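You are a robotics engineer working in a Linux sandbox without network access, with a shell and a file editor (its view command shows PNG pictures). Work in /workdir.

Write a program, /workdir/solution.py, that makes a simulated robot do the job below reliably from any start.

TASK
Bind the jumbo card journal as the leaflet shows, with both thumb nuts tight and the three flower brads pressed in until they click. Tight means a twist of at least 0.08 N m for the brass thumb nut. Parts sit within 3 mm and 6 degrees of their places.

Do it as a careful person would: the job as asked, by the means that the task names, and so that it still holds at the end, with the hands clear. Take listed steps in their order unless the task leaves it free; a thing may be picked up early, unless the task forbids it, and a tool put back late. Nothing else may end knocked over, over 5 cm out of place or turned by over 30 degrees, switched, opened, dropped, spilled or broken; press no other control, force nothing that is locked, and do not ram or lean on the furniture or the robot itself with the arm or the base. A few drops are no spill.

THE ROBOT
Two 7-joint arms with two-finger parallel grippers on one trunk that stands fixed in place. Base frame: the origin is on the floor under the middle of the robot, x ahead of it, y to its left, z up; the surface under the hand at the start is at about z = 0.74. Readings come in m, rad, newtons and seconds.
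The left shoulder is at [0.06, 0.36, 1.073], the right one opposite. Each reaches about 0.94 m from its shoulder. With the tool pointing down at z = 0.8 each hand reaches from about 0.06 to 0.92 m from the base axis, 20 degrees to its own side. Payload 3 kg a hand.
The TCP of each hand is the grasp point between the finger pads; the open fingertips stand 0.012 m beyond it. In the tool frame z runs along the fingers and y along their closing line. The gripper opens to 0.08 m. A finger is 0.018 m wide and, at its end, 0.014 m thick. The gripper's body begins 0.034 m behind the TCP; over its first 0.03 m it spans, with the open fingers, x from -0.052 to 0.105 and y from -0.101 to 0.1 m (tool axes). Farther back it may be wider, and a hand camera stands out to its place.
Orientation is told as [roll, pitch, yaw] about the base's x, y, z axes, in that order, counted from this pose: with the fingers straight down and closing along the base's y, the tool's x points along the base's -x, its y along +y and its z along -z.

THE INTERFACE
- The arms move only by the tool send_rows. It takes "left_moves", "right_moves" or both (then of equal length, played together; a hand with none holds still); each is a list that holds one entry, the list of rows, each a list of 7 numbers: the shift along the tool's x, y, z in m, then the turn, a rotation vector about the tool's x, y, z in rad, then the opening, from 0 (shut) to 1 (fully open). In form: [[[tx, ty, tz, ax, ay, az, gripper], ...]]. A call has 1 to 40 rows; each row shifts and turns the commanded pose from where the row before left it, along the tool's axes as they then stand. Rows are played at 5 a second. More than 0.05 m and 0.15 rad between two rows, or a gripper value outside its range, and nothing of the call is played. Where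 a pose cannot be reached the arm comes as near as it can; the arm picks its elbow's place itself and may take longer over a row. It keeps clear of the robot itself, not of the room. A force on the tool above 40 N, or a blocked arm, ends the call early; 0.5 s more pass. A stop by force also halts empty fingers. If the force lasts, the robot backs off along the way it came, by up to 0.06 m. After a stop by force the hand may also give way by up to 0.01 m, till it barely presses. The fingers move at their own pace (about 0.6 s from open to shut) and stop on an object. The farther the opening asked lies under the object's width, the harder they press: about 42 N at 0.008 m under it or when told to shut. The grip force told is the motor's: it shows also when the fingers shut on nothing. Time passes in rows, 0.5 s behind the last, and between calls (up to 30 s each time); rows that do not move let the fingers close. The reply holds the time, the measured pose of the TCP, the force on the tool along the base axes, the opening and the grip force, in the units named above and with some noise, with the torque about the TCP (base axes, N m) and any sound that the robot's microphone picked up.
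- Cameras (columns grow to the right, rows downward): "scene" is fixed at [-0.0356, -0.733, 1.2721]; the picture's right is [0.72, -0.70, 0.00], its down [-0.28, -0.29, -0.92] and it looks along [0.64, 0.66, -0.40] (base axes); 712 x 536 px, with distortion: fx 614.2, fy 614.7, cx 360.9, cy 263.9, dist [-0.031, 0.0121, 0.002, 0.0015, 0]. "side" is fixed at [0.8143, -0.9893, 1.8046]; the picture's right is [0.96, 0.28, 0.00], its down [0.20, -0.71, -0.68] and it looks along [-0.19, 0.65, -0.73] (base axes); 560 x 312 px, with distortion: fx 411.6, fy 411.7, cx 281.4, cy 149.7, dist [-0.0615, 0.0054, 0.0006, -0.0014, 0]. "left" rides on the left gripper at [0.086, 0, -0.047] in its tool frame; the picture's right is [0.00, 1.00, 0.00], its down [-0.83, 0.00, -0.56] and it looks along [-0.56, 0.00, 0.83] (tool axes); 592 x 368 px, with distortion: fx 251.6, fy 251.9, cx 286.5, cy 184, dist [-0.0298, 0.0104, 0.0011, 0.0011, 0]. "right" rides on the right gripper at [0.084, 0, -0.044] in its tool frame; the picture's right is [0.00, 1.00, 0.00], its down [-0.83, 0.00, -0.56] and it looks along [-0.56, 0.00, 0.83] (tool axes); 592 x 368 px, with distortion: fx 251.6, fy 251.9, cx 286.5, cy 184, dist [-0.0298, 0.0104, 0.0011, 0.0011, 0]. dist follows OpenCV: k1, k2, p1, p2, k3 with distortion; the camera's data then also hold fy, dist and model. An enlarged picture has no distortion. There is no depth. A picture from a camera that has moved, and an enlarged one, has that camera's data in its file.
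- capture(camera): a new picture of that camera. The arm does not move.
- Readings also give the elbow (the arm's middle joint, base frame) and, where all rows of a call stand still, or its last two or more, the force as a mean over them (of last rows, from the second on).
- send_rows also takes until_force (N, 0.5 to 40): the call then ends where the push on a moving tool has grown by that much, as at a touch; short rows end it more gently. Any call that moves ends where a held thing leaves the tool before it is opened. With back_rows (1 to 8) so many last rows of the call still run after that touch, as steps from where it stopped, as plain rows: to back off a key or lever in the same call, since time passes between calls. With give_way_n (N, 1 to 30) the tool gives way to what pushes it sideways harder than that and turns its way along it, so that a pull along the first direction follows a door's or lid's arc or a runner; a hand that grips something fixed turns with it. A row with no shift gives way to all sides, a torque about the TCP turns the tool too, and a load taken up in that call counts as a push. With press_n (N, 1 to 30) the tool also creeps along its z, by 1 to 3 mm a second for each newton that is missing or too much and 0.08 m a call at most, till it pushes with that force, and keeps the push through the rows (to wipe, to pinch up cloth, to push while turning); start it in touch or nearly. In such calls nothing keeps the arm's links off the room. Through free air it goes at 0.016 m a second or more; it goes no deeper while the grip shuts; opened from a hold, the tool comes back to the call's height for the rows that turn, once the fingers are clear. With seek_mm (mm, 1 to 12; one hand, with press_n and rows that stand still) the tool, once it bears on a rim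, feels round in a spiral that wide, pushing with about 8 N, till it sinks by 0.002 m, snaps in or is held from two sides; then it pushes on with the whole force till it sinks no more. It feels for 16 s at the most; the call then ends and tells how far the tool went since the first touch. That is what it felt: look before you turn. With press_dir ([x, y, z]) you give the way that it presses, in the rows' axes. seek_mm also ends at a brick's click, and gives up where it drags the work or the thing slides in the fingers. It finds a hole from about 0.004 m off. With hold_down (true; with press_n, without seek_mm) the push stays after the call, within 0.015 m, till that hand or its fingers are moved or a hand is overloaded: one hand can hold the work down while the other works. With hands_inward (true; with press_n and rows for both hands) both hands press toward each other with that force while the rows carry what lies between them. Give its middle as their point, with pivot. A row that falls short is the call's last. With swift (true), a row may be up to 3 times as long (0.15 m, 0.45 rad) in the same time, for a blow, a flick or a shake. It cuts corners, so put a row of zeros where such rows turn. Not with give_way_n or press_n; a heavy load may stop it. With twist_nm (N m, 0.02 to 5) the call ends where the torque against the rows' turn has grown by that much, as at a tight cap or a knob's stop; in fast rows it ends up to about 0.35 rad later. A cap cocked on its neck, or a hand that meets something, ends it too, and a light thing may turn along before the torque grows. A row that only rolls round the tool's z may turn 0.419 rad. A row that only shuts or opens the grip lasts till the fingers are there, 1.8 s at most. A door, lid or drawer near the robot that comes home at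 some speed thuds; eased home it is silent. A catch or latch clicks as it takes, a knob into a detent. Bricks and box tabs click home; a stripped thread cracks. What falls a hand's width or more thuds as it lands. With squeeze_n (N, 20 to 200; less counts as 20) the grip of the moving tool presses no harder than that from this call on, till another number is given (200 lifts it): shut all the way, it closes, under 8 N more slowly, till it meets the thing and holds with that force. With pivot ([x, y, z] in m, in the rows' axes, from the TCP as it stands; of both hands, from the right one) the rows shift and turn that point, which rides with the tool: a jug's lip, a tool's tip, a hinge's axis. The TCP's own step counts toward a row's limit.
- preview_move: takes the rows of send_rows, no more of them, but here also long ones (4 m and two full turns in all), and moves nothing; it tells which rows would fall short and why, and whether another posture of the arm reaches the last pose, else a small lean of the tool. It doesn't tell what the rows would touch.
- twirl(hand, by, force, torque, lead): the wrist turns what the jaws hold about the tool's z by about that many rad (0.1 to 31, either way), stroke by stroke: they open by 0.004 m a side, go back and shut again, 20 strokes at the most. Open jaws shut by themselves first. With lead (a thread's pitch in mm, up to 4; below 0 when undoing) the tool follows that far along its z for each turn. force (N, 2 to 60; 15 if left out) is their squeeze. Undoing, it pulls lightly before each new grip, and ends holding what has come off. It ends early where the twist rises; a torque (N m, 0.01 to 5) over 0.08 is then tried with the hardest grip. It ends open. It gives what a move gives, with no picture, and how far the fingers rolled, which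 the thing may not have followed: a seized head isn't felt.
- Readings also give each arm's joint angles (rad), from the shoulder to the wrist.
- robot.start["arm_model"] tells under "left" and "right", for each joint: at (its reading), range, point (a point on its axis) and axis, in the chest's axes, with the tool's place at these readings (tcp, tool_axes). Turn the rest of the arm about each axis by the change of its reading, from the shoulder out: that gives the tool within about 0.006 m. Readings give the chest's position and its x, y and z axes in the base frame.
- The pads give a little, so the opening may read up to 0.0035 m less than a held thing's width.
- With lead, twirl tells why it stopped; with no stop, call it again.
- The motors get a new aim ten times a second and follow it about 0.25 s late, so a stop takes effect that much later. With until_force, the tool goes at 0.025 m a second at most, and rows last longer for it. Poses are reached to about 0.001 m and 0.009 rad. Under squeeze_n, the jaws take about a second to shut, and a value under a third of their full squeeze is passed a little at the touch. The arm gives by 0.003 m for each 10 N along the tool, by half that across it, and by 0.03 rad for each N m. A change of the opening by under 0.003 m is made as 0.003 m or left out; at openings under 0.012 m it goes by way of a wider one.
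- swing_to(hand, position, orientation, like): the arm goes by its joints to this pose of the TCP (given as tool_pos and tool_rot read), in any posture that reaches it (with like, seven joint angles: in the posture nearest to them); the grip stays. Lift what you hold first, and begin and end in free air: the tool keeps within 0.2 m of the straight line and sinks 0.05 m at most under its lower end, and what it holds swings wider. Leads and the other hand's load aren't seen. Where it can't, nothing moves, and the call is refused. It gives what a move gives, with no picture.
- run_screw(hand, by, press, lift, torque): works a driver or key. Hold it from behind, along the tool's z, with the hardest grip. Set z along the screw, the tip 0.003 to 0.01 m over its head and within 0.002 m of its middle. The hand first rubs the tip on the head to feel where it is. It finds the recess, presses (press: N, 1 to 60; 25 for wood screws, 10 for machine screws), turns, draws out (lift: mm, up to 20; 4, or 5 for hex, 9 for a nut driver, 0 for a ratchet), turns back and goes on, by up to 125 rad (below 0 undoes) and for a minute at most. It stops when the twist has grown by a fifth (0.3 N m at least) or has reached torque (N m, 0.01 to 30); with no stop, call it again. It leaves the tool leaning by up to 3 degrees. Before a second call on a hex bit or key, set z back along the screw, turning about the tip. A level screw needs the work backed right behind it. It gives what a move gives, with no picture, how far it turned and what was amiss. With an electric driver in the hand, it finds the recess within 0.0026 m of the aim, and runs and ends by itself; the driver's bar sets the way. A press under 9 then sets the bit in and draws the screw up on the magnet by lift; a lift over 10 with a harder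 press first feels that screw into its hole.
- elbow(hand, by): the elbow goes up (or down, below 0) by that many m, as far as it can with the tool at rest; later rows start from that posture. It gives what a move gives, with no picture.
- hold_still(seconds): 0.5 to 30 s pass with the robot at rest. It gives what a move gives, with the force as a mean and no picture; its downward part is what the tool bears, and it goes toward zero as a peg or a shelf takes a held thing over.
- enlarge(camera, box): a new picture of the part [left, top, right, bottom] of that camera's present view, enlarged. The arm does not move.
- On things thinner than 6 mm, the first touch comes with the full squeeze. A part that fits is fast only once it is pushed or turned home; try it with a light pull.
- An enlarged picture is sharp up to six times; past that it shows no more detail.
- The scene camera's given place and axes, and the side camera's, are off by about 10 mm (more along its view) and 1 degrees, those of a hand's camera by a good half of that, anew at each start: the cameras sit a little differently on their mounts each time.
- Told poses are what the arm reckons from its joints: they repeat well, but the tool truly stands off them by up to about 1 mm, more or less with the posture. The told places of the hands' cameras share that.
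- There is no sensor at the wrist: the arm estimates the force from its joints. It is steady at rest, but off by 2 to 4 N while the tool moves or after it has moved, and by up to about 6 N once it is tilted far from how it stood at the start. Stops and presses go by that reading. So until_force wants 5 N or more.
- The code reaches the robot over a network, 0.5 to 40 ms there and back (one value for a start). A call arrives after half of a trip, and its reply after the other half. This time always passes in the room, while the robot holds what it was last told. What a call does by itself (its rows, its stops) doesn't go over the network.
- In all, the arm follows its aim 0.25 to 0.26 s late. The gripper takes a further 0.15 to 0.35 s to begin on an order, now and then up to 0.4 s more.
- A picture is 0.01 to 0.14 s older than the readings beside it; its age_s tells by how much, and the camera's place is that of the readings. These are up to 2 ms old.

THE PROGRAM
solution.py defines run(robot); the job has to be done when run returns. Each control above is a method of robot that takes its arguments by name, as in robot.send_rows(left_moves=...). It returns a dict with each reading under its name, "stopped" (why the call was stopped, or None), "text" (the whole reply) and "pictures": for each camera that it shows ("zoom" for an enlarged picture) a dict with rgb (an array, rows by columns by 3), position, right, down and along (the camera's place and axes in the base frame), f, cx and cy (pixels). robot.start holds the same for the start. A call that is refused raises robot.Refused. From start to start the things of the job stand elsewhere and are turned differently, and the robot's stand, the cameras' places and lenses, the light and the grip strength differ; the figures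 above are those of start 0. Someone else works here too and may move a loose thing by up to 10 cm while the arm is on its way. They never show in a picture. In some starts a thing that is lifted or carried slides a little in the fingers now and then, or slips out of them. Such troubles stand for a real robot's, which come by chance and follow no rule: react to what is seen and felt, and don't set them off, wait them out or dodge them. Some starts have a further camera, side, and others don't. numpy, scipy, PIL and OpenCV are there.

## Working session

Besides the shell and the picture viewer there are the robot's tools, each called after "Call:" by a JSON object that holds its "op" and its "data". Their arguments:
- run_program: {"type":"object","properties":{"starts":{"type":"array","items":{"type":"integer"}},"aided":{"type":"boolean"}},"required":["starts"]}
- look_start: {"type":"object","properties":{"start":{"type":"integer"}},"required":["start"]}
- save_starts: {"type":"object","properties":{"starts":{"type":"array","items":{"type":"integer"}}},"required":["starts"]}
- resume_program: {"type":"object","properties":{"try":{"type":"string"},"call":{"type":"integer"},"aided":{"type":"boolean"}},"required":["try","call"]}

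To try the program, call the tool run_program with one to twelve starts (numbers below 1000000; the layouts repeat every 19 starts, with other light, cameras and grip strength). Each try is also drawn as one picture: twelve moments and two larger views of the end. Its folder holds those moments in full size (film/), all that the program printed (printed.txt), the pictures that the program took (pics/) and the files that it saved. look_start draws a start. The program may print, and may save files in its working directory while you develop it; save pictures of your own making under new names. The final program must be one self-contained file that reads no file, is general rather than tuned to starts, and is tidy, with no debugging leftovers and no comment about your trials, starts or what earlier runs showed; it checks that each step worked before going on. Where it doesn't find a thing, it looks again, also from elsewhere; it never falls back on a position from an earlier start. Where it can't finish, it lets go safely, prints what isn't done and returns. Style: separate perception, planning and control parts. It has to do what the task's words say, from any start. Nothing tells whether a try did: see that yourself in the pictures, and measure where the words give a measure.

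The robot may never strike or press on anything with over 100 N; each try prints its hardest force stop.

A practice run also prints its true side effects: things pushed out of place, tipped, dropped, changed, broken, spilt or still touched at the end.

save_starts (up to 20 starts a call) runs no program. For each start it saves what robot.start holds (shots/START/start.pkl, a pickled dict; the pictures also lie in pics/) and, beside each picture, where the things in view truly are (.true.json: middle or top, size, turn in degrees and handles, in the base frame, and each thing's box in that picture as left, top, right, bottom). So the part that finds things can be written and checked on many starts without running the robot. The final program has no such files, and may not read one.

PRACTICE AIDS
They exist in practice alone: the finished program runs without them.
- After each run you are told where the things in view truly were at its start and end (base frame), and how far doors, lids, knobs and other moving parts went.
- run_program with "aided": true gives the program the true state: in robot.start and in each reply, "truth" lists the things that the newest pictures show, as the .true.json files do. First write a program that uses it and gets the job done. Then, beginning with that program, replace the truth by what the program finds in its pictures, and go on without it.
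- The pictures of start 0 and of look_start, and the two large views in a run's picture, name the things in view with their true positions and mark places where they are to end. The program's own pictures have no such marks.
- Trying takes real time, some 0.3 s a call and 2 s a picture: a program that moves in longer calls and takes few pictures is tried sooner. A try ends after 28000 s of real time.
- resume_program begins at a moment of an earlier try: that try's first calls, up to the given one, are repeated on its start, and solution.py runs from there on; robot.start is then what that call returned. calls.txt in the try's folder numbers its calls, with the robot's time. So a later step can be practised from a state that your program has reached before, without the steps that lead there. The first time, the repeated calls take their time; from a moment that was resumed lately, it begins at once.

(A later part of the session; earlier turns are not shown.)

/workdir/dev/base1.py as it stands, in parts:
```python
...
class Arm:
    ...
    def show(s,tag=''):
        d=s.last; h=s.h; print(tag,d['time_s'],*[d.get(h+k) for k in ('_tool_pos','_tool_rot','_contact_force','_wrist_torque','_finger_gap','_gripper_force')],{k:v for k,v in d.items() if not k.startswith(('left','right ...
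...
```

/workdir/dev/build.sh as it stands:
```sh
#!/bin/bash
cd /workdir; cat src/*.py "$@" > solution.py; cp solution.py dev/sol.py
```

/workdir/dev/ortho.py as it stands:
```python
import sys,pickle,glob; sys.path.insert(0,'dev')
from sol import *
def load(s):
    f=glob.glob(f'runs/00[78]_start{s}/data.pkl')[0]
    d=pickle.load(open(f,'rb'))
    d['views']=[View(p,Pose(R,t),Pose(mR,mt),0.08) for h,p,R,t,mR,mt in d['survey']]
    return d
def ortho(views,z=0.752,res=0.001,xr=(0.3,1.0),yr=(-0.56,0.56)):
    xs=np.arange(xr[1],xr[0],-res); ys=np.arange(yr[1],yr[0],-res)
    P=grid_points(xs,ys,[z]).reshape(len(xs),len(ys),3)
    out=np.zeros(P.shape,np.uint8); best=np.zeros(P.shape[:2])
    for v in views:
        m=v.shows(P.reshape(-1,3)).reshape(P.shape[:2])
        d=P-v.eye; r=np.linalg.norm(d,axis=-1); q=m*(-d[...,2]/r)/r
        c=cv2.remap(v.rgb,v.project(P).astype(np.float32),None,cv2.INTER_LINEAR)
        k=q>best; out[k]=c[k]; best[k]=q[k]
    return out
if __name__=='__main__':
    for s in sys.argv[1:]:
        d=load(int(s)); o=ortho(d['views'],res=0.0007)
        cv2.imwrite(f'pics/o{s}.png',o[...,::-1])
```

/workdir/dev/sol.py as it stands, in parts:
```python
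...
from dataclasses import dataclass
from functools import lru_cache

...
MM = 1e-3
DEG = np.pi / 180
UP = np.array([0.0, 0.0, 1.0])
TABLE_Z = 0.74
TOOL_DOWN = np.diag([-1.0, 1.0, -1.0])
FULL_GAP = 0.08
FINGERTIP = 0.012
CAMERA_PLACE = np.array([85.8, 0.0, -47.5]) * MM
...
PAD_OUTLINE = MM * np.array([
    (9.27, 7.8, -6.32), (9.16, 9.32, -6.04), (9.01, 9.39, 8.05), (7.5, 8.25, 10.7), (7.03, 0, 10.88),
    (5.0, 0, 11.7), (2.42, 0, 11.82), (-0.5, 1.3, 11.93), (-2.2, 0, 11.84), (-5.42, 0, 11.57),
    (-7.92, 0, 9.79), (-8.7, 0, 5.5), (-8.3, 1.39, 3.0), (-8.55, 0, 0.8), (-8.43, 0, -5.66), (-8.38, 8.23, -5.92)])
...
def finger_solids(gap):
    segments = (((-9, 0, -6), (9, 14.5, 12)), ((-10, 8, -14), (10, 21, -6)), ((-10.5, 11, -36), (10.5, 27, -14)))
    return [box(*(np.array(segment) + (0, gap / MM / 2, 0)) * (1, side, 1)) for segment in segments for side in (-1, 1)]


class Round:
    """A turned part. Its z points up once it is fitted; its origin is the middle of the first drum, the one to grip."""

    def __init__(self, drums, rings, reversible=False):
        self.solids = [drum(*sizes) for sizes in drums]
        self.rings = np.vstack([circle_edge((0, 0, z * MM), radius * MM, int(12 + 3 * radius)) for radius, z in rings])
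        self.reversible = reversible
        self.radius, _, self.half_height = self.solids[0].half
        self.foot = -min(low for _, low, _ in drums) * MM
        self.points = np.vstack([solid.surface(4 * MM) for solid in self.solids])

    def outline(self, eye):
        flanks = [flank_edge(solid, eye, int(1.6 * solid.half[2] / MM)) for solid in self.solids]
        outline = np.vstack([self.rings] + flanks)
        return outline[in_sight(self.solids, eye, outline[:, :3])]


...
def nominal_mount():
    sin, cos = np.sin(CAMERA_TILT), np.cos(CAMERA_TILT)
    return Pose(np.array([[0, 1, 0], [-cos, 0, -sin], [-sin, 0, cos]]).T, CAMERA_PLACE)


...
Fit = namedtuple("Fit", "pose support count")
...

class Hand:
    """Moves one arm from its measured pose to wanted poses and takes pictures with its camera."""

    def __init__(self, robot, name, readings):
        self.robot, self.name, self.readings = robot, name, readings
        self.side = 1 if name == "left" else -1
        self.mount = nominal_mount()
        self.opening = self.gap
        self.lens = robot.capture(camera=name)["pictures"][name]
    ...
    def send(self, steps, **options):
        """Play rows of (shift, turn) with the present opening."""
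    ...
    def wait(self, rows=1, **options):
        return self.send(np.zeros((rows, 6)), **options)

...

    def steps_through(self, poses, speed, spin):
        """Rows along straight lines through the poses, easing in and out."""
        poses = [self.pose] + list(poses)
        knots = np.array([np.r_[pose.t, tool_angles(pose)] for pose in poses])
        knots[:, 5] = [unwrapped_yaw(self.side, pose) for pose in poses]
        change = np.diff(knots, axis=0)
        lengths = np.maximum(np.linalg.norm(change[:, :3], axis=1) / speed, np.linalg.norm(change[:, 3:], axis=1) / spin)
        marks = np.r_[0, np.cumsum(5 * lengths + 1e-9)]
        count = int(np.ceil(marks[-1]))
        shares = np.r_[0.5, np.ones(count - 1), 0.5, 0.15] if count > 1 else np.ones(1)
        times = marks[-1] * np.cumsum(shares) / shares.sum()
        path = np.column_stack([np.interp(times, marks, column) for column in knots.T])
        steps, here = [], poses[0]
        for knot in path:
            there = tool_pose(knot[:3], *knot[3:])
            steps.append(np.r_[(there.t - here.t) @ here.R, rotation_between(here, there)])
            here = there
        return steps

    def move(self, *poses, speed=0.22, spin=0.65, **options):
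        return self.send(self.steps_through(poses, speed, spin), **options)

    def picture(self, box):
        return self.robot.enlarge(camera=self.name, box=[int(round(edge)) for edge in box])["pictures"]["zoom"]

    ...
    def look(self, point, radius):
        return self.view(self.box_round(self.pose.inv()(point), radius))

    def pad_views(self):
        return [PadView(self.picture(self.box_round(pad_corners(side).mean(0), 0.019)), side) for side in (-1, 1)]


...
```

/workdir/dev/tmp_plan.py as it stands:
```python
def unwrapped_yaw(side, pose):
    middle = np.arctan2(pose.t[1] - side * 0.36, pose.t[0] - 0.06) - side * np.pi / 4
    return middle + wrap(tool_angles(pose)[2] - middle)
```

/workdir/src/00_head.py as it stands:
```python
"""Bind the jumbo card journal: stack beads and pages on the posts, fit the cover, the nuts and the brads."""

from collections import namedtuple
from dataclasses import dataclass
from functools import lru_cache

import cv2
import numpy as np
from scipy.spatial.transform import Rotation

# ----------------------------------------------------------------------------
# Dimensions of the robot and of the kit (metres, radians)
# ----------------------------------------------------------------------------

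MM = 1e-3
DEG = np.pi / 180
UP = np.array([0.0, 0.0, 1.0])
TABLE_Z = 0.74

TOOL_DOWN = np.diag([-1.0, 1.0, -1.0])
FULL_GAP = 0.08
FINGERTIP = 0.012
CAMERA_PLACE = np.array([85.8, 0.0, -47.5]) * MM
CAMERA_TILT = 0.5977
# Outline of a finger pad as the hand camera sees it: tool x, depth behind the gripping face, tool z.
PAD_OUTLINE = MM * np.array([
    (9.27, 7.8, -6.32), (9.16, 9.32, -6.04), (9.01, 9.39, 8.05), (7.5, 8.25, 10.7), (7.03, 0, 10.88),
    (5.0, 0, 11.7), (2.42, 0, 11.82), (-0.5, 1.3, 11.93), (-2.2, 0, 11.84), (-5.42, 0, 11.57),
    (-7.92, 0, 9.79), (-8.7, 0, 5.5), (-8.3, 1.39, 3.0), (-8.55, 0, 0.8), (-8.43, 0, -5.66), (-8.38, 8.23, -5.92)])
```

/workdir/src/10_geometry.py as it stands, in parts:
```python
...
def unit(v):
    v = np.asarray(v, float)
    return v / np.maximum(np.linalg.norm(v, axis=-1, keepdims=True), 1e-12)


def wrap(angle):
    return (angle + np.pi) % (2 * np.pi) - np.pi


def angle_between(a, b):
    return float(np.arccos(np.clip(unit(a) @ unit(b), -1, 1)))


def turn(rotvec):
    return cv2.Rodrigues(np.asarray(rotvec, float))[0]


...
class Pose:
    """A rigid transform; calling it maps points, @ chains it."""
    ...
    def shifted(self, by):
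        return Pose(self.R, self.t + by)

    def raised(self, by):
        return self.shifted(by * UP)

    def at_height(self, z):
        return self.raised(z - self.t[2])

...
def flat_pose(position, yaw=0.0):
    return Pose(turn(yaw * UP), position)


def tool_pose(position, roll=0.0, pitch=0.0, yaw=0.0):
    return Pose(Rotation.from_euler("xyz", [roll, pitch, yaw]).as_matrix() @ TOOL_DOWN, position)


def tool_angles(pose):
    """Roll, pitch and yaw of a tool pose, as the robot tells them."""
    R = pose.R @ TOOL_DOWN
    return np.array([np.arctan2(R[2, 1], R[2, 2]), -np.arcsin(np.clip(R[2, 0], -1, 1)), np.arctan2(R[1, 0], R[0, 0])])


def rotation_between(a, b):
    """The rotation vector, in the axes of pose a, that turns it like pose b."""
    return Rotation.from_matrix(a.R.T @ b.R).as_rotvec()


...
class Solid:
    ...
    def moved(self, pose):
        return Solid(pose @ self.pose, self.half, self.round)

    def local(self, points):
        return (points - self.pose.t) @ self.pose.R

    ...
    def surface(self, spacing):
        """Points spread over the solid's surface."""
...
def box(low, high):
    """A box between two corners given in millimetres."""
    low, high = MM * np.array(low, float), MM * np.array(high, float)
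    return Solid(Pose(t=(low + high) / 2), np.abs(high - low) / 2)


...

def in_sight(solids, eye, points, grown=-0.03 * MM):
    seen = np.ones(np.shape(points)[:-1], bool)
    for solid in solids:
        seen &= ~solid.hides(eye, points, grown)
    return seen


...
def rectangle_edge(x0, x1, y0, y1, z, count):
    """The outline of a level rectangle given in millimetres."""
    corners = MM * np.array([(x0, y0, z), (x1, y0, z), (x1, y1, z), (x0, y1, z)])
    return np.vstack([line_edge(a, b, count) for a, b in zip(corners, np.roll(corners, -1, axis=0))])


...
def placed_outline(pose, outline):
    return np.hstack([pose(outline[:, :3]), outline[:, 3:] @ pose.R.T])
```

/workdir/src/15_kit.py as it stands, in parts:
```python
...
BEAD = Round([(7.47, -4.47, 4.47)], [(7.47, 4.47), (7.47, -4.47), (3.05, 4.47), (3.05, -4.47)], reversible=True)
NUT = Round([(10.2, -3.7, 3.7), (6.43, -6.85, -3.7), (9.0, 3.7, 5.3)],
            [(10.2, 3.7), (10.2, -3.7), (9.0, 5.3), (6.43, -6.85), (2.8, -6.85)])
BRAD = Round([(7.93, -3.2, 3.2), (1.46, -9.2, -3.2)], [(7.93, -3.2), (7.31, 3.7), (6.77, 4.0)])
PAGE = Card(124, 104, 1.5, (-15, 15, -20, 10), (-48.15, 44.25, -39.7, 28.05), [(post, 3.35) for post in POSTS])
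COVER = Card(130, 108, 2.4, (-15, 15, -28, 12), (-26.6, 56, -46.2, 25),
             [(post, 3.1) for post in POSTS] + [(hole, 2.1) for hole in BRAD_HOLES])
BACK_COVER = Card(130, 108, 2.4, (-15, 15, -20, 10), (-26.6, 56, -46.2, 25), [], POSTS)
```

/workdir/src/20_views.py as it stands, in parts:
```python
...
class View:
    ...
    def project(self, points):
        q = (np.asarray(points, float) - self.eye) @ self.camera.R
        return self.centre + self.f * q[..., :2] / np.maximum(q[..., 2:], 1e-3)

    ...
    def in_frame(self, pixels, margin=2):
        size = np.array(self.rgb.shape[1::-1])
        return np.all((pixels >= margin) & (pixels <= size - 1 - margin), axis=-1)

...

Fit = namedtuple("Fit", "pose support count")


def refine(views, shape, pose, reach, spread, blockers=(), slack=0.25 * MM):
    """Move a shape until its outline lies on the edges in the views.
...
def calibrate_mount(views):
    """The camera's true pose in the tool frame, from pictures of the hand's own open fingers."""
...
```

```bash
cd /workdir; cat >> src/15_kit.py <<'EOF'
# The work board has its origin in the middle of its upper face, under the jig.
BOARD_Z = TABLE_Z + 0.01
BOARD = box((-150, -370, -10), (150, 370, 0))
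TABLE = box((-405, -600, -60), (390, 600, -10))
HOLDER = box((-127, -358, 0), (-103, -238, 10))
COVER_REST = box((7, -204, 0), (137, -96, 8))
LEAFLET = box((0, -211, -5), (150, 211, 330)).moved(Pose(turn((0, 31 * DEG, 0)), (0.173, 0, -0.006)))
BRACKETS = [box(np.multiply(low, (sx, sy, 1)), (73.5 * sx, 62.5 * sy, 5))
            for low in ((41.5, 54.5, 0), (65.5, 30.5, 0)) for sx in (-1, 1) for sy in (-1, 1)]
FIXTURES = [TABLE, BOARD, HOLDER, COVER_REST, LEAFLET] + BRACKETS

SHAPES = {"brown bead": BEAD, "white bead": BEAD, "nut": NUT, "brad": BRAD, "front cover": COVER,
          "green page": PAGE, "pink page": PAGE, "yellow page": PAGE, "blue page": PAGE}
# Hues as log(red / green) and log(blue / green), against the grey of the table.
CARD_HUES = {"green page": (-0.22, -0.45), "pink page": (0.36, 0.11), "yellow page": (0.17, -0.78),
             "blue page": (-0.22, 0.29), "front cover": (-0.6, 0.06)}


@dataclass(eq=False)
class Part:
    kind: str
    pose: Pose

    @property
    def shape(self):
        return SHAPES[self.kind]

    @property
    def solids(self):
        return [solid.moved(self.pose) for solid in self.shape.solids]


EOF
cat > src/22_survey.py <<'EOF'
# ----------------------------------------------------------------------------
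# Perception: the whole table from above
# ----------------------------------------------------------------------------

PLAN_CORNER = np.array([0.26, -0.70])
PLAN_SIZE = (800, 1400)
PLAN_Z = BOARD_Z + 0.002
DIRECTIONS = 8


def plan_cells(points):
    """Row and column of points in the plan, which has a cell for each square millimetre of the table."""
    return (np.asarray(points)[..., :2] - PLAN_CORNER) / MM


def plan_point(cell, z=PLAN_Z):
    return np.r_[PLAN_CORNER + MM * np.asarray(cell), z]


def peak(image):
    return np.array(np.unravel_index(np.argmax(image), image.shape))


def edge_maps(colours, full_contrast):
    """For each direction of the normal, counted from the columns' axis, how clear an edge each pixel shows (0 to 1)."""
    across, down = (cv2.Scharr(colours, cv2.CV_32F, dx, 1 - dx) / 16 for dx in (1, 0))
    xx, xy, yy = (np.einsum("ijk,ijk->ij", a, b) for a, b in ((across, across), (across, down), (down, down)))
    clear = np.clip(1.25 * np.sqrt(xx + yy) / full_contrast - 0.25, 0, 1) / (xx + yy + 1e-9) ** 4
    normals = np.float32([(np.cos(a), np.sin(a)) for a in np.arange(DIRECTIONS) * np.pi / DIRECTIONS])
    return np.array([clear * np.square(np.square(c * c * xx + 2 * c * s * xy + s * s * yy)) for c, s in normals])


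def widened(maps, width):
    return np.array([cv2.dilate(layer, cv2.getStructuringElement(cv2.MORPH_ELLIPSE, (width, width))) for layer in maps])


def direction_of(normals):
    return np.round(np.arctan2(normals[:, 1], normals[:, 0]) * DIRECTIONS / np.pi).astype(int) % DIRECTIONS


def shifted_matches(maps, cells, normals, reach):
    """How well edges (cells as row and column, normals as column and row) match the maps, for each shift within reach."""
    windows = np.lib.stride_tricks.sliding_window_view(maps, (2 * reach + 1,) * 2, axis=(1, 2))
    rows, columns = np.clip(np.round(cells).astype(int) - reach, 0, np.array(windows.shape[1:3]) - 1).T
    return windows[direction_of(normals), rows, columns].mean(0)


def rectified(views):
    """Log colours of the plan against the table's grey, from views that share an eye, and which cells they show."""
    cells = np.float32([(300, 500), (300, 900), (600, 500), (600, 900)])
    total, weights = np.zeros(PLAN_SIZE + (3,), np.float32), np.zeros(PLAN_SIZE, np.float32)
    for view in views:
        usable = np.pad(np.ones(np.subtract(view.rgb.shape[:2], 2), np.uint8), 1)
        for finger in view.fingers:
            cv2.fillConvexPoly(usable, cv2.convexHull(np.int32(view.project(finger.surface(1.0)))), 0)
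        feather = np.clip(cv2.distanceTransform(usable, cv2.DIST_L1, 3) - 2, 0, 40)
        warp = cv2.getPerspectiveTransform(np.float32(view.project([plan_point(cell) for cell in cells])), cells[:, ::-1].copy())
        weight = cv2.warpPerspective(feather, warp, PLAN_SIZE[::-1])
        total += weight[..., None] * cv2.warpPerspective(np.log(view.smooth + 8), warp, PLAN_SIZE[::-1])
        weights += weight
    colours, shown = total / np.maximum(weights, 1e-6)[..., None], weights > 0
    samples = colours[::4, ::4][shown[::4, ::4]]
    warmth = samples[:, 0] - samples[:, 2]
    return colours - np.median(samples[np.abs(warmth - np.percentile(warmth, 25)) < 0.08], axis=0), shown


def roundness(maps):
    """For each cell, how fully it is enclosed by edges at the distance of a small part's rim."""
    maps = widened(maps, 3)
    angles = np.arange(2 * DIRECTIONS) * np.pi / DIRECTIONS
    rings = [sum(np.roll(maps[k % DIRECTIONS], (-round(radius * np.sin(a)), -round(radius * np.cos(a))), (0, 1))
                 for k, a in enumerate(angles)) for radius in (6, 7.5, 9, 11)]
    return cv2.GaussianBlur(np.max(rings, axis=0) / len(angles), (0, 0), 0.7)


class Plan:
    """The table from above, put together from groups of views; each cell comes from the eye most nearly over it."""

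    def __init__(self, groups):
        self.views = [view for views in groups for view in views]
        self.colours = np.zeros(PLAN_SIZE + (3,), np.float32)
        self.edges = np.zeros((DIRECTIONS,) + PLAN_SIZE, np.float32)
        self.roundness = np.zeros(PLAN_SIZE, np.float32)
        nearest = np.full(PLAN_SIZE, np.inf)
        rows, columns = np.indices(PLAN_SIZE, sparse=True)
        for views in groups:
            colours, shown = rectified(views)
            row, column = plan_cells(views[0].eye)
            distance = np.hypot(rows - row, columns - column)
            taken = (distance < nearest) & (cv2.erode(np.uint8(shown), np.ones((25, 25))) > 0)
            edges = edge_maps(colours, 0.22)
            np.copyto(nearest, distance, where=taken)
            np.copyto(self.colours, colours, where=taken[..., None])
            np.copyto(self.edges, edges, where=taken)
            np.copyto(self.roundness, roundness(edges), where=taken)
        self.edges = widened(self.edges, 3)

    def views_of(self, points):
        return [view for view in self.views if view.in_frame(view.project(points)).any()]

    def match(self, outline, centre, yaws, reach):
        """The level pose, near the centre, in which an outline best matches the plan's edges."""
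        found = []
        for yaw in yaws:
            placed = placed_outline(flat_pose(centre, yaw), outline)
            matches = shifted_matches(self.edges, plan_cells(placed), placed[:, 3:5] * (1, -1), reach)
            found.append((matches.max(), flat_pose(centre + MM * np.r_[peak(matches) - reach, 0], yaw)))
        return max(found, key=lambda item: item[0])[1]

    def find_board(self):
        warmth = np.clip((self.colours[::4, ::4, 0] - self.colours[::4, ::4, 2] - 0.2) / 0.1, -1, 1)
        found = []
        for yaw in np.arange(-60, 61, 3) * DEG:
            template = np.zeros((211, 211), np.float32)
            corners = BOARD.moved(flat_pose((0, 0, 0), yaw)).surface(1.0)
            cv2.fillConvexPoly(template, cv2.convexHull(np.int32(105.5 + corners[:, 1::-1] / (4 * MM))), 1)
            cover = cv2.filter2D(warmth, -1, template, borderType=cv2.BORDER_CONSTANT)
            found.append((cover.max(), yaw, plan_point(4 * peak(cover), BOARD_Z)))
        _, yaw, centre = max(found, key=lambda item: item[0])
        outline = np.vstack([rectangle_edge(-150, 150, -370, 370, 0, 60), rectangle_edge(-73.5, 73.5, -62.5, 62.5, 0, 30)])
        return self.match(outline, centre, yaw + np.arange(-4, 4.1, 0.2) * DEG, 25)

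    def find_card(self, kind, hiding):
        """The fit of a page or of the front cover; what lies under the hiding solids is left out."""
        shape = SHAPES[kind]
        hue = self.colours[::4, ::4, ::2] - self.colours[::4, ::4, 1:2]
        alike = np.float32(np.linalg.norm(hue - CARD_HUES[kind], axis=-1) < 0.4 * np.linalg.norm(CARD_HUES[kind]))
        cells = np.argwhere(alike)
        points = np.column_stack([PLAN_CORNER + 4 * MM * cells, np.full(len(cells), BOARD_Z)])
        alike[tuple(cells.T)] = in_sight(hiding, np.array([0.6, 0.0, 3.0]), points, 0.01)
        share = cv2.GaussianBlur(alike, (0, 0), 10)
        fits = []
        for _ in range(3):
            cell = peak(share)
            cv2.circle(share, (int(cell[1]), int(cell[0])), 15, 0, -1)
            pose = self.match(shape.marks[shape.marks[:, 2] == 0], plan_point(4 * cell), np.arange(0, 360, 2) * DEG, 45)
            fits.append(refine(self.views_of(pose(shape.points)), shape, pose, 4 * MM, [0.01] * 3 + [0.15] * 3, slack=MM))
            if fits[-1].support > GOOD_SUPPORT:
                break
        return max(fits, key=lambda fit: fit.support)

    def find_spots(self):
        """Places that look like small parts, each with its roundness, the clearest first."""
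        rest, spots = self.roundness.copy(), []
        while rest.max() > 0.36 and len(spots) < 400:
            cell = peak(rest)
            spots.append((plan_point(cell), float(rest.max())))
            cv2.circle(rest, (int(cell[1]), int(cell[0])), 12, 0, -1)
        return spots


EOF
python3 - <<'EOF'
s=open('/workdir/src/20_views.py').read()
s=s.replace('Fit = namedtuple("Fit", "pose support count")\n','Fit = namedtuple("Fit", "pose support count")\nGOOD_SUPPORT = 0.7\n')
open('/workdir/src/20_views.py','w').write(s)
EOF
dev/build.sh dev/tmp_plan.py
cat > dev/e_survey.py <<'EOF'
import sys,time; sys.path.insert(0,'dev')
from ortho import *
for s in map(int,sys.argv[1:]):
    d=load(s); V=d['views']; t0=time.time(); P=Plan([V[6*k:6*k+6] for k in range(4)]); t1=time.time()
    B=P.find_board(); t2=time.time(); line=f'{s} board {(B.t[:2]*1e3).round()} {B.yaw/DEG:.1f}'
    hide=[LEAFLET.moved(B),BACK_COVER.sheet.moved(B.raised(.0024))]; cards=[]
    for k in CARD_HUES:
        f=P.find_card(k,hide); t=[t for t in d['truth'] if t['name'].startswith(k.split()[0]) and 'bead' not in t['name']][0]
        line+=f" | {f.support:.2f} e{np.linalg.norm(f.pose((0,0,.0035))-t['centre'])*1e3:.1f} y{wrap(f.pose.yaw-(t['yaw']+90)*DEG)/DEG:.0f}"; cards.append(SHAPES[k].sheet.moved(f.pose))
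    t3=time.time(); S=[(p,r) for p,r in P.find_spots() if in_sight(hide+cards,np.array([.6,0,3]),p-0.015*UP,0.0) and TABLE.moved(B).distance(p)<0.0125]
    miss=[t['centre'] for t in d['truth'] if ('bead' in t['name'] or 'nut' in t['name']) and min(np.linalg.norm((p-t['centre'])[:2]) for p,r in S)>0.007]
    rank=[int(np.argmin([np.linalg.norm((p-t['centre'])[:2]) for p,r in S])) for t in d['truth'] if ('bead' in t['name'] or 'nut' in t['name'])]
    print(line,'| n',len(S),'worst',max(rank),round(S[max(rank)][1],2),miss,f'{t1-t0:.1f} {t2-t1:.1f} {t3-t2:.1f} {time.time()-t3:.1f}')
    im=np.uint8(np.clip(np.exp(P.colours)*140,0,255))[::-1,::-1].copy()
    for i,(p,r) in enumerate(S):
        c=np.int32(np.array(PLAN_SIZE)-1-plan_cells(p))[::-1]; cv2.circle(im,tuple(c),13,(255,0,0) if i<15 else (0,0,255),1); cv2.putText(im,f'{r*100:.0f}',tuple(c+[13,0]),0,0.45,(255,255,0),1)
    cv2.imwrite(f'pics/s{s}.png',im[...,::-1])
EOF
export OMP_NUM_THREADS=1; python3 dev/e_survey.py 0 1 2 3 4 5 6 7 8 9 > /tmp/a.txt 2>&1 & python3 dev/e_survey.py 10 11 12 13 14 15 16 17 18 >/tmp/b.txt 2>&1; wait; cat /tmp/a.txt /tmp/b.txt
```

```text
0 board [715. -30.] 0.0 | 0.92 e1.3 y-0 | 0.85 e1.3 y0 | 0.98 e0.8 y-0 | 0.98 e1.5 y-0 | 0.66 e8.6 y1 | n 49 worst 31 0.54 [] 1.7 0.3 1.0 0.1
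1 board [765. -79.] -0.2 | 0.83 e1.9 y0 | 0.93 e1.1 y-0 | 0.94 e1.2 y-0 | 1.00 e1.6 y0 | 0.60 e9.8 y1 | n 52 worst 14 0.84 [] 1.5 0.2 0.9 0.1
2 board [714. -79.] 0.0 | 0.51 e10.3 y0 | 0.84 e1.2 y-0 | 0.91 e1.3 y0 | 0.97 e0.9 y0 | 0.61 e8.4 y0 | n 52 worst 21 0.64 [] 1.5 0.3 1.3 0.1
3 board [715. -30.] 0.0 | 0.88 e0.8 y-1 | 0.61 e4.8 y-1 | 0.98 e0.4 y-0 | 0.99 e0.4 y-0 | 0.54 e8.4 y0 | n 52 worst 14 0.92 [] 1.6 0.3 1.4 0.2
4 board [666.  21.] 0.2 | 0.98 e1.0 y0 | 0.89 e1.8 y-0 | 0.97 e1.7 y0 | 0.94 e1.3 y0 | 0.62 e8.6 y-0 | n 45 worst 14 0.79 [] 1.6 0.3 1.1 0.2
5 board [716.  70.] 0.0 | 0.98 e1.7 y0 | 0.87 e2.6 y-0 | 0.96 e3.0 y-0 | 0.84 e1.9 y1 | 0.66 e10.6 y0 | n 48 worst 13 0.89 [] 1.6 0.3 1.0 0.1
6 board [664. -79.] 0.0 | 0.93 e1.6 y0 | 0.81 e1.8 y-0 | 0.96 e1.6 y0 | 0.98 e2.3 y-0 | 0.74 e5.0 y-0 | n 49 worst 14 0.82 [] 1.5 0.2 0.7 0.1
7 board [714. -79.] 0.0 | 0.97 e0.8 y-0 | 0.95 e1.4 y0 | 1.00 e0.9 y-0 | 0.99 e1.1 y-0 | 0.64 e9.0 y0 | n 51 worst 14 0.86 [] 1.6 0.3 1.1 0.1
8 board [664. 120.] 0.0 | 0.98 e1.3 y0 | 0.93 e2.6 y-0 | 0.99 e2.1 y-0 | 0.94 e1.3 y0 | 0.71 e6.1 y-0 | n 48 worst 14 0.84 [] 1.6 0.2 0.9 0.1
9 board [664.  23.] 0.0 | 0.98 e1.0 y0 | 0.91 e1.0 y-0 | 0.98 e1.7 y-0 | 0.93 e0.7 y0 | 0.56 e7.7 y0 | n 44 worst 14 0.77 [] 1.4 0.3 1.1 0.2
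10 board [664.  20.] 0.0 | 0.99 e1.4 y0 | 0.93 e1.6 y-0 | 0.94 e1.7 y0 | 0.96 e1.1 y0 | 0.57 e8.9 y0 | n 47 worst 14 0.81 [] 1.7 0.2 1.0 0.1
11 board [664. -29.] 0.0 | 0.98 e1.1 y0 | 0.85 e1.3 y1 | 1.00 e1.7 y0 | 0.92 e1.6 y0 | 0.67 e7.3 y-0 | n 49 worst 14 0.87 [] 1.5 0.2 1.0 0.1
12 board [715.  69.] 0.0 | 0.95 e1.3 y-0 | 0.92 e1.4 y0 | 0.95 e0.6 y0 | 0.95 e1.0 y0 | 0.64 e9.2 y0 | n 46 worst 14 0.89 [] 1.6 0.2 1.0 0.1
13 board [666.  22.] 0.0 | 0.97 e1.1 y-0 | 0.91 e1.1 y-0 | 0.93 e0.8 y-0 | 0.95 e2.0 y0 | 0.70 e6.5 y-0 | n 42 worst 14 0.85 [] 1.5 0.3 1.1 0.1
14 board [715. -30.] 0.0 | 0.96 e1.2 y-0 | 0.91 e2.3 y-1 | 0.98 e2.4 y1 | 0.98 e1.7 y-0 | 0.68 e8.1 y0 | n 47 worst 13 0.9 [] 1.6 0.3 1.0 0.1
15 board [764.  68.] -0.2 | 0.98 e1.4 y0 | 0.62 e2.3 y-4 | 0.96 e2.4 y0 | 0.98 e1.2 y0 | 0.66 e8.7 y0 | n 48 worst 14 0.9 [[0.892, 0.137, 0.754]] 1.6 0.3 1.2 0.1
16 board [715. 119.] 0.0 | 0.99 e1.0 y-1 | 0.96 e0.5 y0 | 0.98 e0.3 y0 | 0.98 e0.7 y-0 | 0.66 e8.7 y0 | n 51 worst 14 0.79 [] 1.5 0.2 1.0 0.2
17 board [666.  21.] 0.0 | 1.00 e1.3 y0 | 0.83 e1.3 y0 | 0.95 e1.7 y-0 | 0.95 e0.9 y0 | 0.62 e6.8 y0 | n 44 worst 13 0.89 [] 1.5 0.3 1.1 0.1
18 board [716. -30.] -0.2 | 0.95 e1.8 y0 | 0.92 e1.9 y1 | 0.95 e1.1 y0 | 0.98 e2.3 y0 | 0.59 e9.0 y1 | n 46 worst 13 0.91 [] 1.5 0.2 1.0 0.2
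```

```bash
cd /workdir; python3 - <<'EOF'
import cv2,numpy as np
a=cv2.imread('pics/s0.png')[130:640,330:1200]; b=cv2.imread('pics/s2.png')[130:640,380:1250]; c=cv2.imread('pics/s15.png')[100:610,200:1070]; d=cv2.imread('pics/s9.png')[180:690,280:1150]
cv2.imwrite('pics/m.png',np.vstack([np.hstack([a,b]),np.hstack([c,d])]))
EOF
```

```text
(no output)
```

View /workdir/pics/m.png

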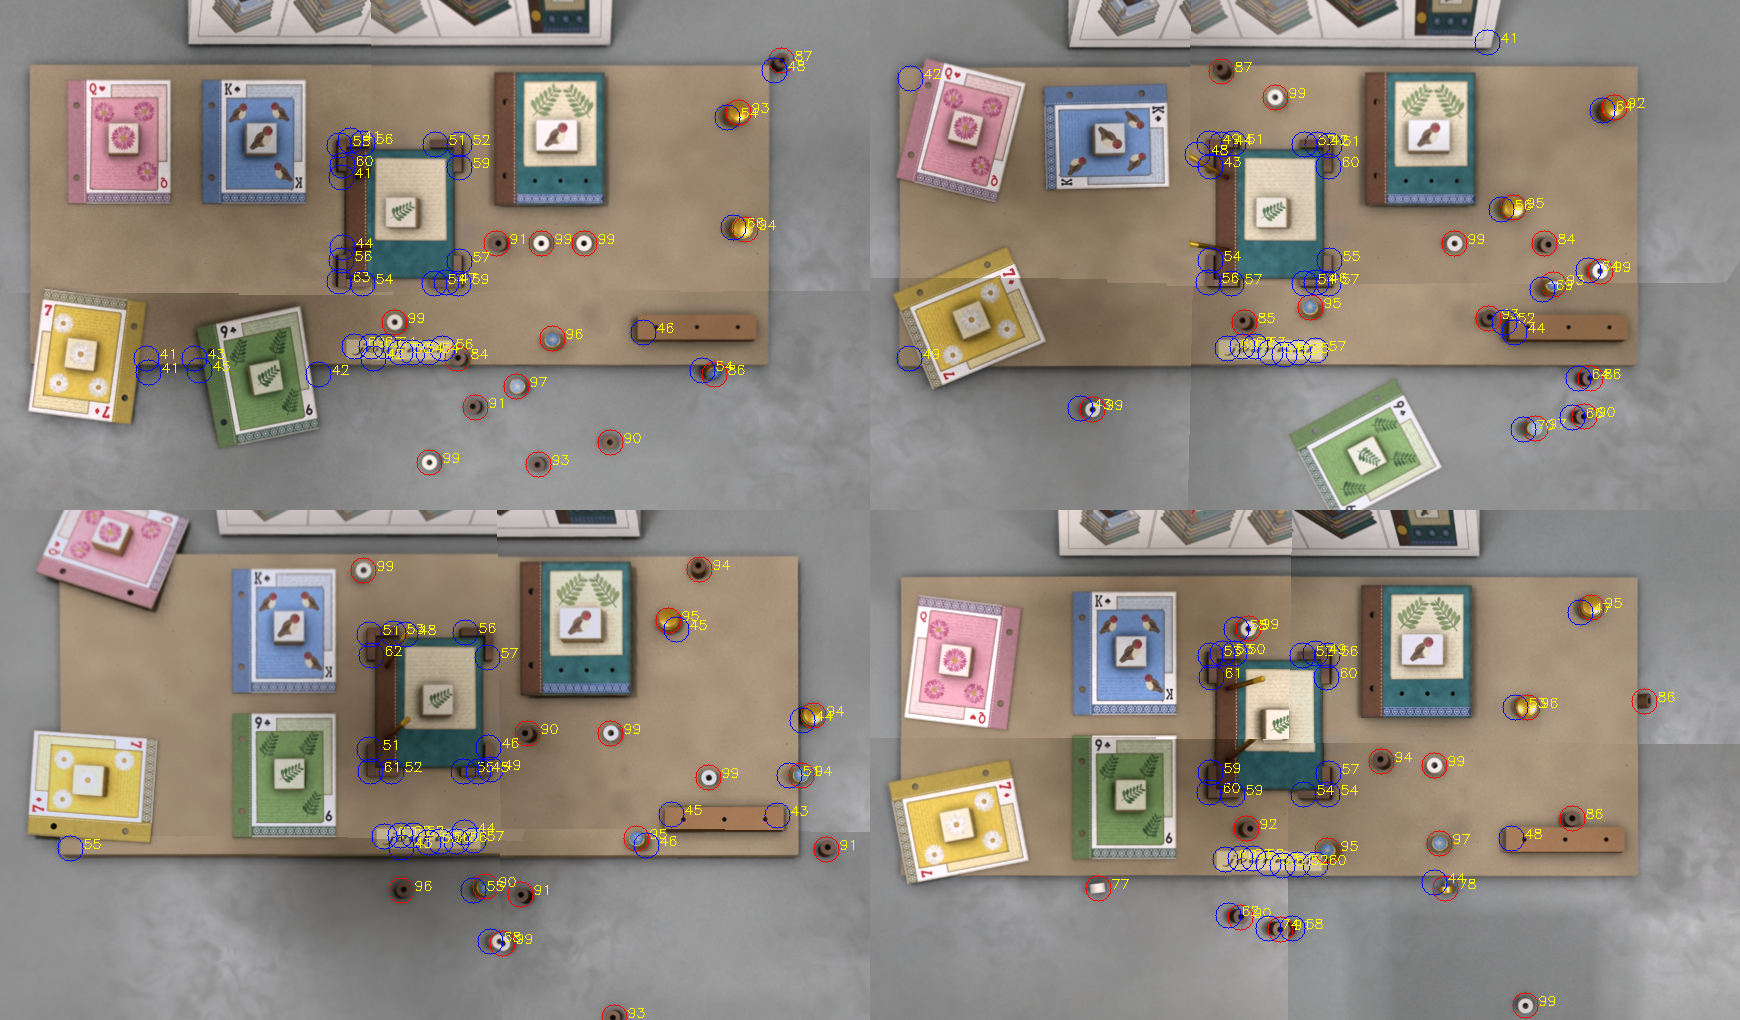

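```bash
cd /workdir; python3 - <<'EOF'
s=open('src/22_survey.py').read()
s=s.replace('''        nearest = np.full(PLAN_SIZE, np.inf)
''','''        self.eyes = np.full(PLAN_SIZE + (3,), OVERHEAD, np.float32)
        nearest = np.full(PLAN_SIZE, np.inf)
''')
s=s.replace('''            np.copyto(self.edges, edges, where=taken)
''','''            np.copyto(self.eyes, views[0].eye, where=taken[..., None])
            np.copyto(self.edges, edges, where=taken)
''')
s=s.replace('DIRECTIONS = 8\n','OVERHEAD = np.array([0.6, 0.0, 3.0])\nDIRECTIONS = 8\n')
s=s.replace('np.array([0.6, 0.0, 3.0]), points','OVERHEAD, points')
s=s.replace('''    def match(self,''','''    def at_height(self, point, z):
        """Where a thing that the plan shows at this point is, if it is at height z."""
        eye = self.eyes[tuple(np.clip(np.int32(plan_cells(point)), 0, np.subtract(PLAN_SIZE, 1)))]
        return eye + (point - eye) * (z - eye[2]) / (point[2] - eye[2])

    def match(self,''')
a=s.index("            fits.append(refine(self.views_of"); b=s.index("    def find_spots")
s=s[:a]+'''            views = self.views_of(pose(shape.points))
            for z in PLAN_Z + MM * np.array([0, 8, -10, -5]):
                fit = Fit(Pose(pose.R, self.at_height(pose.t, z)), 0, 0)
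                for reach in (5 * MM, 3 * MM):
                    fit = refine(views, shape, fit.pose, reach, [0.01] * 3 + [0.15] * 3, slack=MM)
                if fit.support > 0.8:
                    return fit
                fits.append(fit)
        return max(fits, key=lambda fit: fit.support)

'''+s[b:]
a=s.index("    def find_spots")
s=s[:a]+'''    def find_spots(self, solids):
        """Places on the solids that look like small parts, each with its roundness."""
        rest, spots = self.roundness.copy(), []
        heights = np.arange(0.83, TABLE_Z, -MM)
        while rest.max() > 0.5:
            cell = peak(rest)
            ray = np.array([self.at_height(plan_point(cell), z) for z in heights])
            landed = clearance(solids, ray[:, None] - 7 * MM * UP, MM) <= 0
            if landed.any():
                spots.append((ray[np.argmax(landed)], float(rest.max())))
            cv2.circle(rest, (int(cell[1]), int(cell[0])), 13, 0, -1)
        return spots


'''
open('src/22_survey.py','w').write(s)

s=open('src/10_geometry.py').read()
s=s.replace('''    def local(self, points):''','''    @cached_property
    def bounds(self):
        reach = np.abs(self.pose.R) @ self.half
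        return self.pose.t - reach, self.pose.t + reach

    def local(self, points):''')
s=s.replace('''def in_sight(solids''','''def clearance(solids, points, enough):
    """The least distance from the solids of each group of points (the last but one axis), up to enough."""
    every = points.reshape(-1, 3)
    low, high = every.min(0) - enough, every.max(0) + enough
    least = np.full(points.shape[:-2], enough)
    for solid in solids:
        if (solid.bounds[0] < high).all() and (solid.bounds[1] > low).all():
            least = np.minimum(least, solid.distance(points).min(-1))
    return least


def in_sight(solids''')
open('src/10_geometry.py','w').write(s)
s=open('src/00_head.py').read()
s=s.replace("from functools import lru_cache","from functools import cached_property, lru_cache\nfrom itertools import product")
s=s.replace("FULL_GAP = 0.08\n","SHOULDER = np.array([0.06, 0.36, 1.073])\nFULL_GAP = 0.08\n")
open('src/00_head.py','w').write(s)

s=open('src/15_kit.py').read()
s=s.replace('''class Round:''','''@lru_cache(maxsize=None)
def finger_points(gap):
    """Points on the fingers, close together round the tips."""
    rim = np.vstack([np.linspace(a, b, int(np.linalg.norm((b - a)[::2]) / (2.5 * MM)) + 1, endpoint=False)
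                     for a, b in zip(PAD_OUTLINE[1:14], PAD_OUTLINE[2:15])]) * (1, 0, 1)
    tips = [(rim + (0, gap / 2 + depth * MM, 0)) * (1, side, 1) for depth in (0, 5, 10, 14.5) for side in (-1, 1)]
    return np.vstack(tips + [solid.surface(8 * MM) for solid in finger_solids(gap)[2:]])


PALM_POINTS = np.vstack([box(low, high).surface(spacing * MM) for low, high, spacing in (
    ((-20, -100, -34), (20, 100, -34), 8), ((-31, -102, -110), (31, 102, -50), 30), ((-52, -16, -80), (-30, 16, -46), 12),
    ((40, -30, -49), (96, 30, -49), 10), ((100, -30, -90), (112, 30, -70), 15), ((-50, -50, -250), (50, 50, -130), 50))])


class Round:''')
open('src/15_kit.py','w').write(s)

s=open('src/40_hand.py').read()
a=s.index("    def steps_through"); b=s.index("    def picture")
s=s[:a]+'''    def move(self, *poses, speed=0.22, spin=0.65, **options):
        path = [self.pose] + path_through(self.side, (self.pose,) + poses, speed * ROW_TIME, spin * ROW_TIME)
        return self.send([np.r_[(b.t - a.t) @ a.R, rotation_between(a, b)] for a, b in zip(path, path[1:])], **options)

'''+s[b:]
s=s.replace("class Hand:","ROW_TIME = 0.2\n\n\nclass Hand:")
open('src/40_hand.py','w').write(s)
EOF
cat > src/30_paths.py <<'EOF'
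# ----------------------------------------------------------------------------
# Planning: reach, routes and viewpoints
# ----------------------------------------------------------------------------

LONGEST_STRETCH = 0.712
WIDEST_WRIST_TURN = 2.6
TRAVEL_Z = 0.85
PALM_MARGIN = 4 * MM


def bearing(side, point):
    """The direction from that side's shoulder to a point."""
    return float(np.arctan2(point[1] - side * SHOULDER[1], point[0] - SHOULDER[0]))


def wrist_turn(side, pose):
    """How far the last joint is from the middle of its range."""
    return wrap(tool_angles(pose)[2] - bearing(side, pose.t) + side * np.pi / 4)


def stretch(side, pose):
    """The distance from the shoulder to the wrist."""
    to_shoulder = SHOULDER * (1, side, 1) - (pose.t - 0.207 * pose.axis)
    along = to_shoulder @ pose.axis
    return np.hypot(along, np.linalg.norm(to_shoulder - along * pose.axis) - 0.088)


def strain(side, pose):
    """A cost that grows near the arm's limits and is infinite beyond them."""
    length, twist = stretch(side, pose), abs(wrist_turn(side, pose))
    if length > LONGEST_STRETCH or twist > WIDEST_WRIST_TURN:
        return np.inf
    return (max(length - 0.685, 0) / 0.02) ** 2 + 0.08 * twist ** 2


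def hand_clearance(solids, pose, gap, enough, shifts=np.zeros((1, 3))):
    """How far the hand is from the solids, for each shift of its pose."""
    fingers = clearance(solids, pose(finger_points(gap)) + shifts[:, None], enough)
    palm = clearance(solids, pose(PALM_POINTS) + shifts[:, None], enough + PALM_MARGIN)
    return np.minimum(fingers, palm - PALM_MARGIN)


def path_through(side, poses, step, turn_step):
    """Poses along straight lines through the given ones, easing in and out and keeping the wrist within its range."""
    knots = np.array([np.r_[pose.t, tool_angles(pose)] for pose in poses])
    knots[:, 5] = [wrist_turn(side, pose) + bearing(side, pose.t) - side * np.pi / 4 for pose in poses]
    change = np.diff(knots, axis=0)
    lengths = np.maximum(np.linalg.norm(change[:, :3], axis=1) / step, np.linalg.norm(change[:, 3:], axis=1) / turn_step)
    marks = np.r_[0, np.cumsum(lengths + 1e-9)]
    count = int(np.ceil(marks[-1]))
    shares = np.r_[0.5, np.ones(count - 1), 0.5, 0.15] if count > 1 else np.ones(1)
    times = marks[-1] * np.cumsum(shares) / shares.sum()
    return [tool_pose(knot[:3], *knot[3:]) for knot in zip(*[np.interp(times, marks, column) for column in knots.T])]


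def plan_route(side, start, end, solids, gap, load=None):
    """Waypoints that rise from the start, cross over everything and come straight down on the end.

    load holds the points of a carried part in the tool frame. If no route is quite free, the best one is given.
    """
    def room(waypoints):
        least = 0.01
        for pose in path_through(side, waypoints, 0.015, 0.12):
            if strain(side, pose) == np.inf and stretch(side, pose) > stretch(side, start) + MM:
                return -1.0
            least = min(least, hand_clearance(solids, pose, round(gap, 3), 0.01)[0])
            if load is not None:
                least = min(least, clearance(solids, pose(load), 0.01))
        return least

    def drawn_in(pose):
        away = (pose.t - SHOULDER * (1, side, 1)) * (1, 1, 0)
        return pose.shifted(-unit(away) * max(np.linalg.norm(away) - 0.58, 0))

    routes = []
    for z in TRAVEL_Z + np.array([0, 0.04, 0.08]):
        first, last = (pose.at_height(max(pose.t[2], z)) for pose in (start, end))
        for waypoints in ([first, last], [first, drawn_in(first), drawn_in(last), last]):
            routes.append((room(waypoints), waypoints + [end]))
            if routes[-1][0] >= 0.006:
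                return routes[-1][1]
    return max(routes, key=lambda route: route[0])[1]


def plan_viewpoints(side, mount, target, solids, count, distance=0.16, used=()):
    """Tool poses from which the camera sees the target from well spread directions, unlike the used ones."""
    candidates = []
    for yaw, pitch, sideways, forward, further in product((0, -0.6, 0.6, -1.2, 1.2, -1.8, 1.8), (0, -0.3, -0.55, 0.3),
                                                          (0, -0.6, 0.6), (-0.4, 0.0), (0, 0.05, 0.12)):
        tool = tool_pose((0, 0, 0), 0, pitch, bearing(side, target) + yaw)
        ray = tool.R @ mount.R @ unit((sideways, -forward, 1))
        tool = tool.shifted(target - (distance + further) * ray - tool(mount.t))
        cost = strain(side, tool) + 0.4 * abs(yaw) + abs(pitch) + 10 * further + 6 * max(ray[2] + 0.7, 0)
        if cost < np.inf:
            candidates.append((cost, ray, tool))
    rays, chosen = [unit(target - eye) for eye in used], []
    while candidates and len(chosen) < count:
        candidates.sort(key=lambda item: -item[0] - sum(5 * max(0.8 - angle_between(item[1], ray), 0) for ray in rays))
        while candidates:
            _, ray, tool = candidates.pop()
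            if hand_clearance(solids, tool, FULL_GAP, 0.02)[0] >= 0.02 and tool.t[2] > BOARD_Z + 0.06 \
                    and in_sight(solids, tool(mount.t), target - 0.012 * ray):
                rays.append(ray)
                chosen.append(tool)
                break
    return chosen


EOF
rm dev/tmp_plan.py
python3 - <<'EOF'
import sys,os; os.system('/workdir/dev/build.sh'); sys.path.insert(0,'/workdir/dev')
from sol import *
m=nominal_mount()
for f in (-0.4,0): print(f,(TOOL_DOWN@m.R@unit((0,-f,1))).round(2))
print(len(PALM_POINTS),len(finger_points(0.02)))
EOF
```

```text
-0.4 [ 0.83  0.   -0.56]
0 [ 0.56  0.   -0.83]
397 352
```

```bash
cd /workdir; sed -i 's/unit((sideways, -forward, 1))/unit((sideways, forward, 1))/' src/30_paths.py
cat > dev/t_close.py <<'EOF'
import pickle,time
def run(robot):
    rd=dict(robot.start); H=[Hand(robot,n,rd) for n in ('left','right')]
    out={'truth':robot.start['truth'],'spots':[],'cards':{}}; log=open('log.txt','w')
    park=lambda h: tool_pose([0.45,h.side*0.5,1.05],0,0,h.side*0.3)
    for h in H:
        pv=h.pad_views(); h.move(park(h)); pv+=h.pad_views(); f=calibrate_mount(pv); h.mount=f.pose; print(f.support,file=log)
    G=[]
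    for cx,pitch in ((0.5,0.45),(0.65,0.0)):
        for h in H:
            T=tool_pose([0,0,0],0,pitch,0); h.move(T.shifted(np.array([cx,h.side*0.22,1.11])-T(CAMERA_PLACE))); h.wait(1)
            G.append([h.view([i*184,j*124,i*184+224,j*124+140]) for j in range(2) for i in range(3)])
    P=Plan(G); B=P.find_board(); jig=B.raised(.0024); out['board']=(B.R,B.t)
    hide=[LEAFLET.moved(B),BACK_COVER.sheet.moved(jig)]; solids=[s.moved(B) for s in FIXTURES]+[s.moved(jig) for s in BACK_COVER.solids]; sheets=[]
    for k in CARD_HUES:
        f=P.find_card(k,hide); out['cards'][k]=(f.pose.R,f.pose.t,f.support); p=Part(k,f.pose); solids+=p.solids; sheets.append(p.solids[0])
    S=[(p,r) for p,r in P.find_spots(solids) if in_sight(hide+sheets,OVERHEAD,p-0.03*UP,0.0)][:17]
    pk=lambda v:(dict(rgb=v.rgb,f=v.f,cx=v.centre[0],cy=v.centre[1]),v.tool.R,v.tool.t,h.mount.R,h.mount.t)
    H[1].move(park(H[1]))
    for h in H:
        for p,r in sorted([s for s in S if (s[0][1]>0)==(h.side>0)],key=lambda s:s[0][1]):
            V=[]; t0=time.process_time()
            for T in plan_viewpoints(h.side,h.mount,p,solids,3):
                rep=h.move(*plan_route(h.side,h.pose,T,solids,h.gap)); h.wait(1); V.append(pk(h.look(p,0.026)))
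                print(p.round(3),round(r,2),T.t.round(3),tool_angles(T).round(2),'err',round(np.linalg.norm(h.pose.t-T.t)*1e3,1),rep['stopped'],round(time.process_time()-t0,2),file=log)
            out['spots'].append((p,r,V))
        h.move(*plan_route(h.side,h.pose,park(h),solids,h.gap))
    pickle.dump(out,open('data.pkl','wb')); log.close()
EOF
dev/build.sh dev/t_close.py; sed -i 's/P.find_spots()/P.find_spots([x.moved(B) for x in FIXTURES])/; s/ and TABLE.moved(B).distance(p)<0.0125//; s/p-0.015\*UP/p-0.03*UP/' dev/e_survey.py; OMP_NUM_THREADS=1 python3 dev/e_survey.py 0 2 3 15; df -h /workdir | tail -1
```

```text
0 board [715. -30.] 0.0 | 0.98 e1.2 y-0 | 0.85 e1.3 y0 | 0.98 e0.8 y-0 | 0.97 e1.5 y-0 | 0.89 e1.6 y0 | n 34 worst 14 0.84 [] 1.4 0.3 0.9 0.6
2 board [714. -79.] 0.0 | 0.92 e1.3 y0 | 0.84 e1.2 y-0 | 0.90 e1.3 y0 | 0.97 e0.9 y0 | 0.93 e1.6 y-0 | n 40 worst 14 0.84 [] 1.5 0.3 1.1 0.6
3 board [715. -30.] 0.0 | 0.98 e0.9 y-0 | 0.90 e0.6 y-1 | 0.98 e0.4 y-0 | 0.99 e0.5 y-0 | 0.95 e1.0 y-0 | n 33 worst 14 0.92 [] 1.6 0.3 1.2 0.5
15 board [764.  68.] -0.2 | 0.98 e1.4 y0 | 0.66 e8.1 y-1 | 0.96 e2.4 y0 | 0.98 e1.2 y0 | 0.93 e1.1 y0 | n 39 worst 14 0.9 [] 1.4 0.3 1.6 0.6
/dev/vda        252G  2.7G   79G   4% /
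```

```bash
cd /workdir
tail -5 solution.py | cut -c1-150
```

```text
                rep=h.move(*plan_route(h.side,h.pose,T,solids,h.gap)); h.wait(1); V.append(pk(h.look(p,0.026)))
                print(p.round(3),round(r,2),T.t.round(3),tool_angles(T).round(2),'err',round(np.linalg.norm(h.pose.t-T.t)*1e3,1),rep['stopped'],round(
            out['spots'].append((p,r,V))
        h.move(*plan_route(h.side,h.pose,park(h),solids,h.gap))
    pickle.dump(out,open('data.pkl','wb')); log.close()
```

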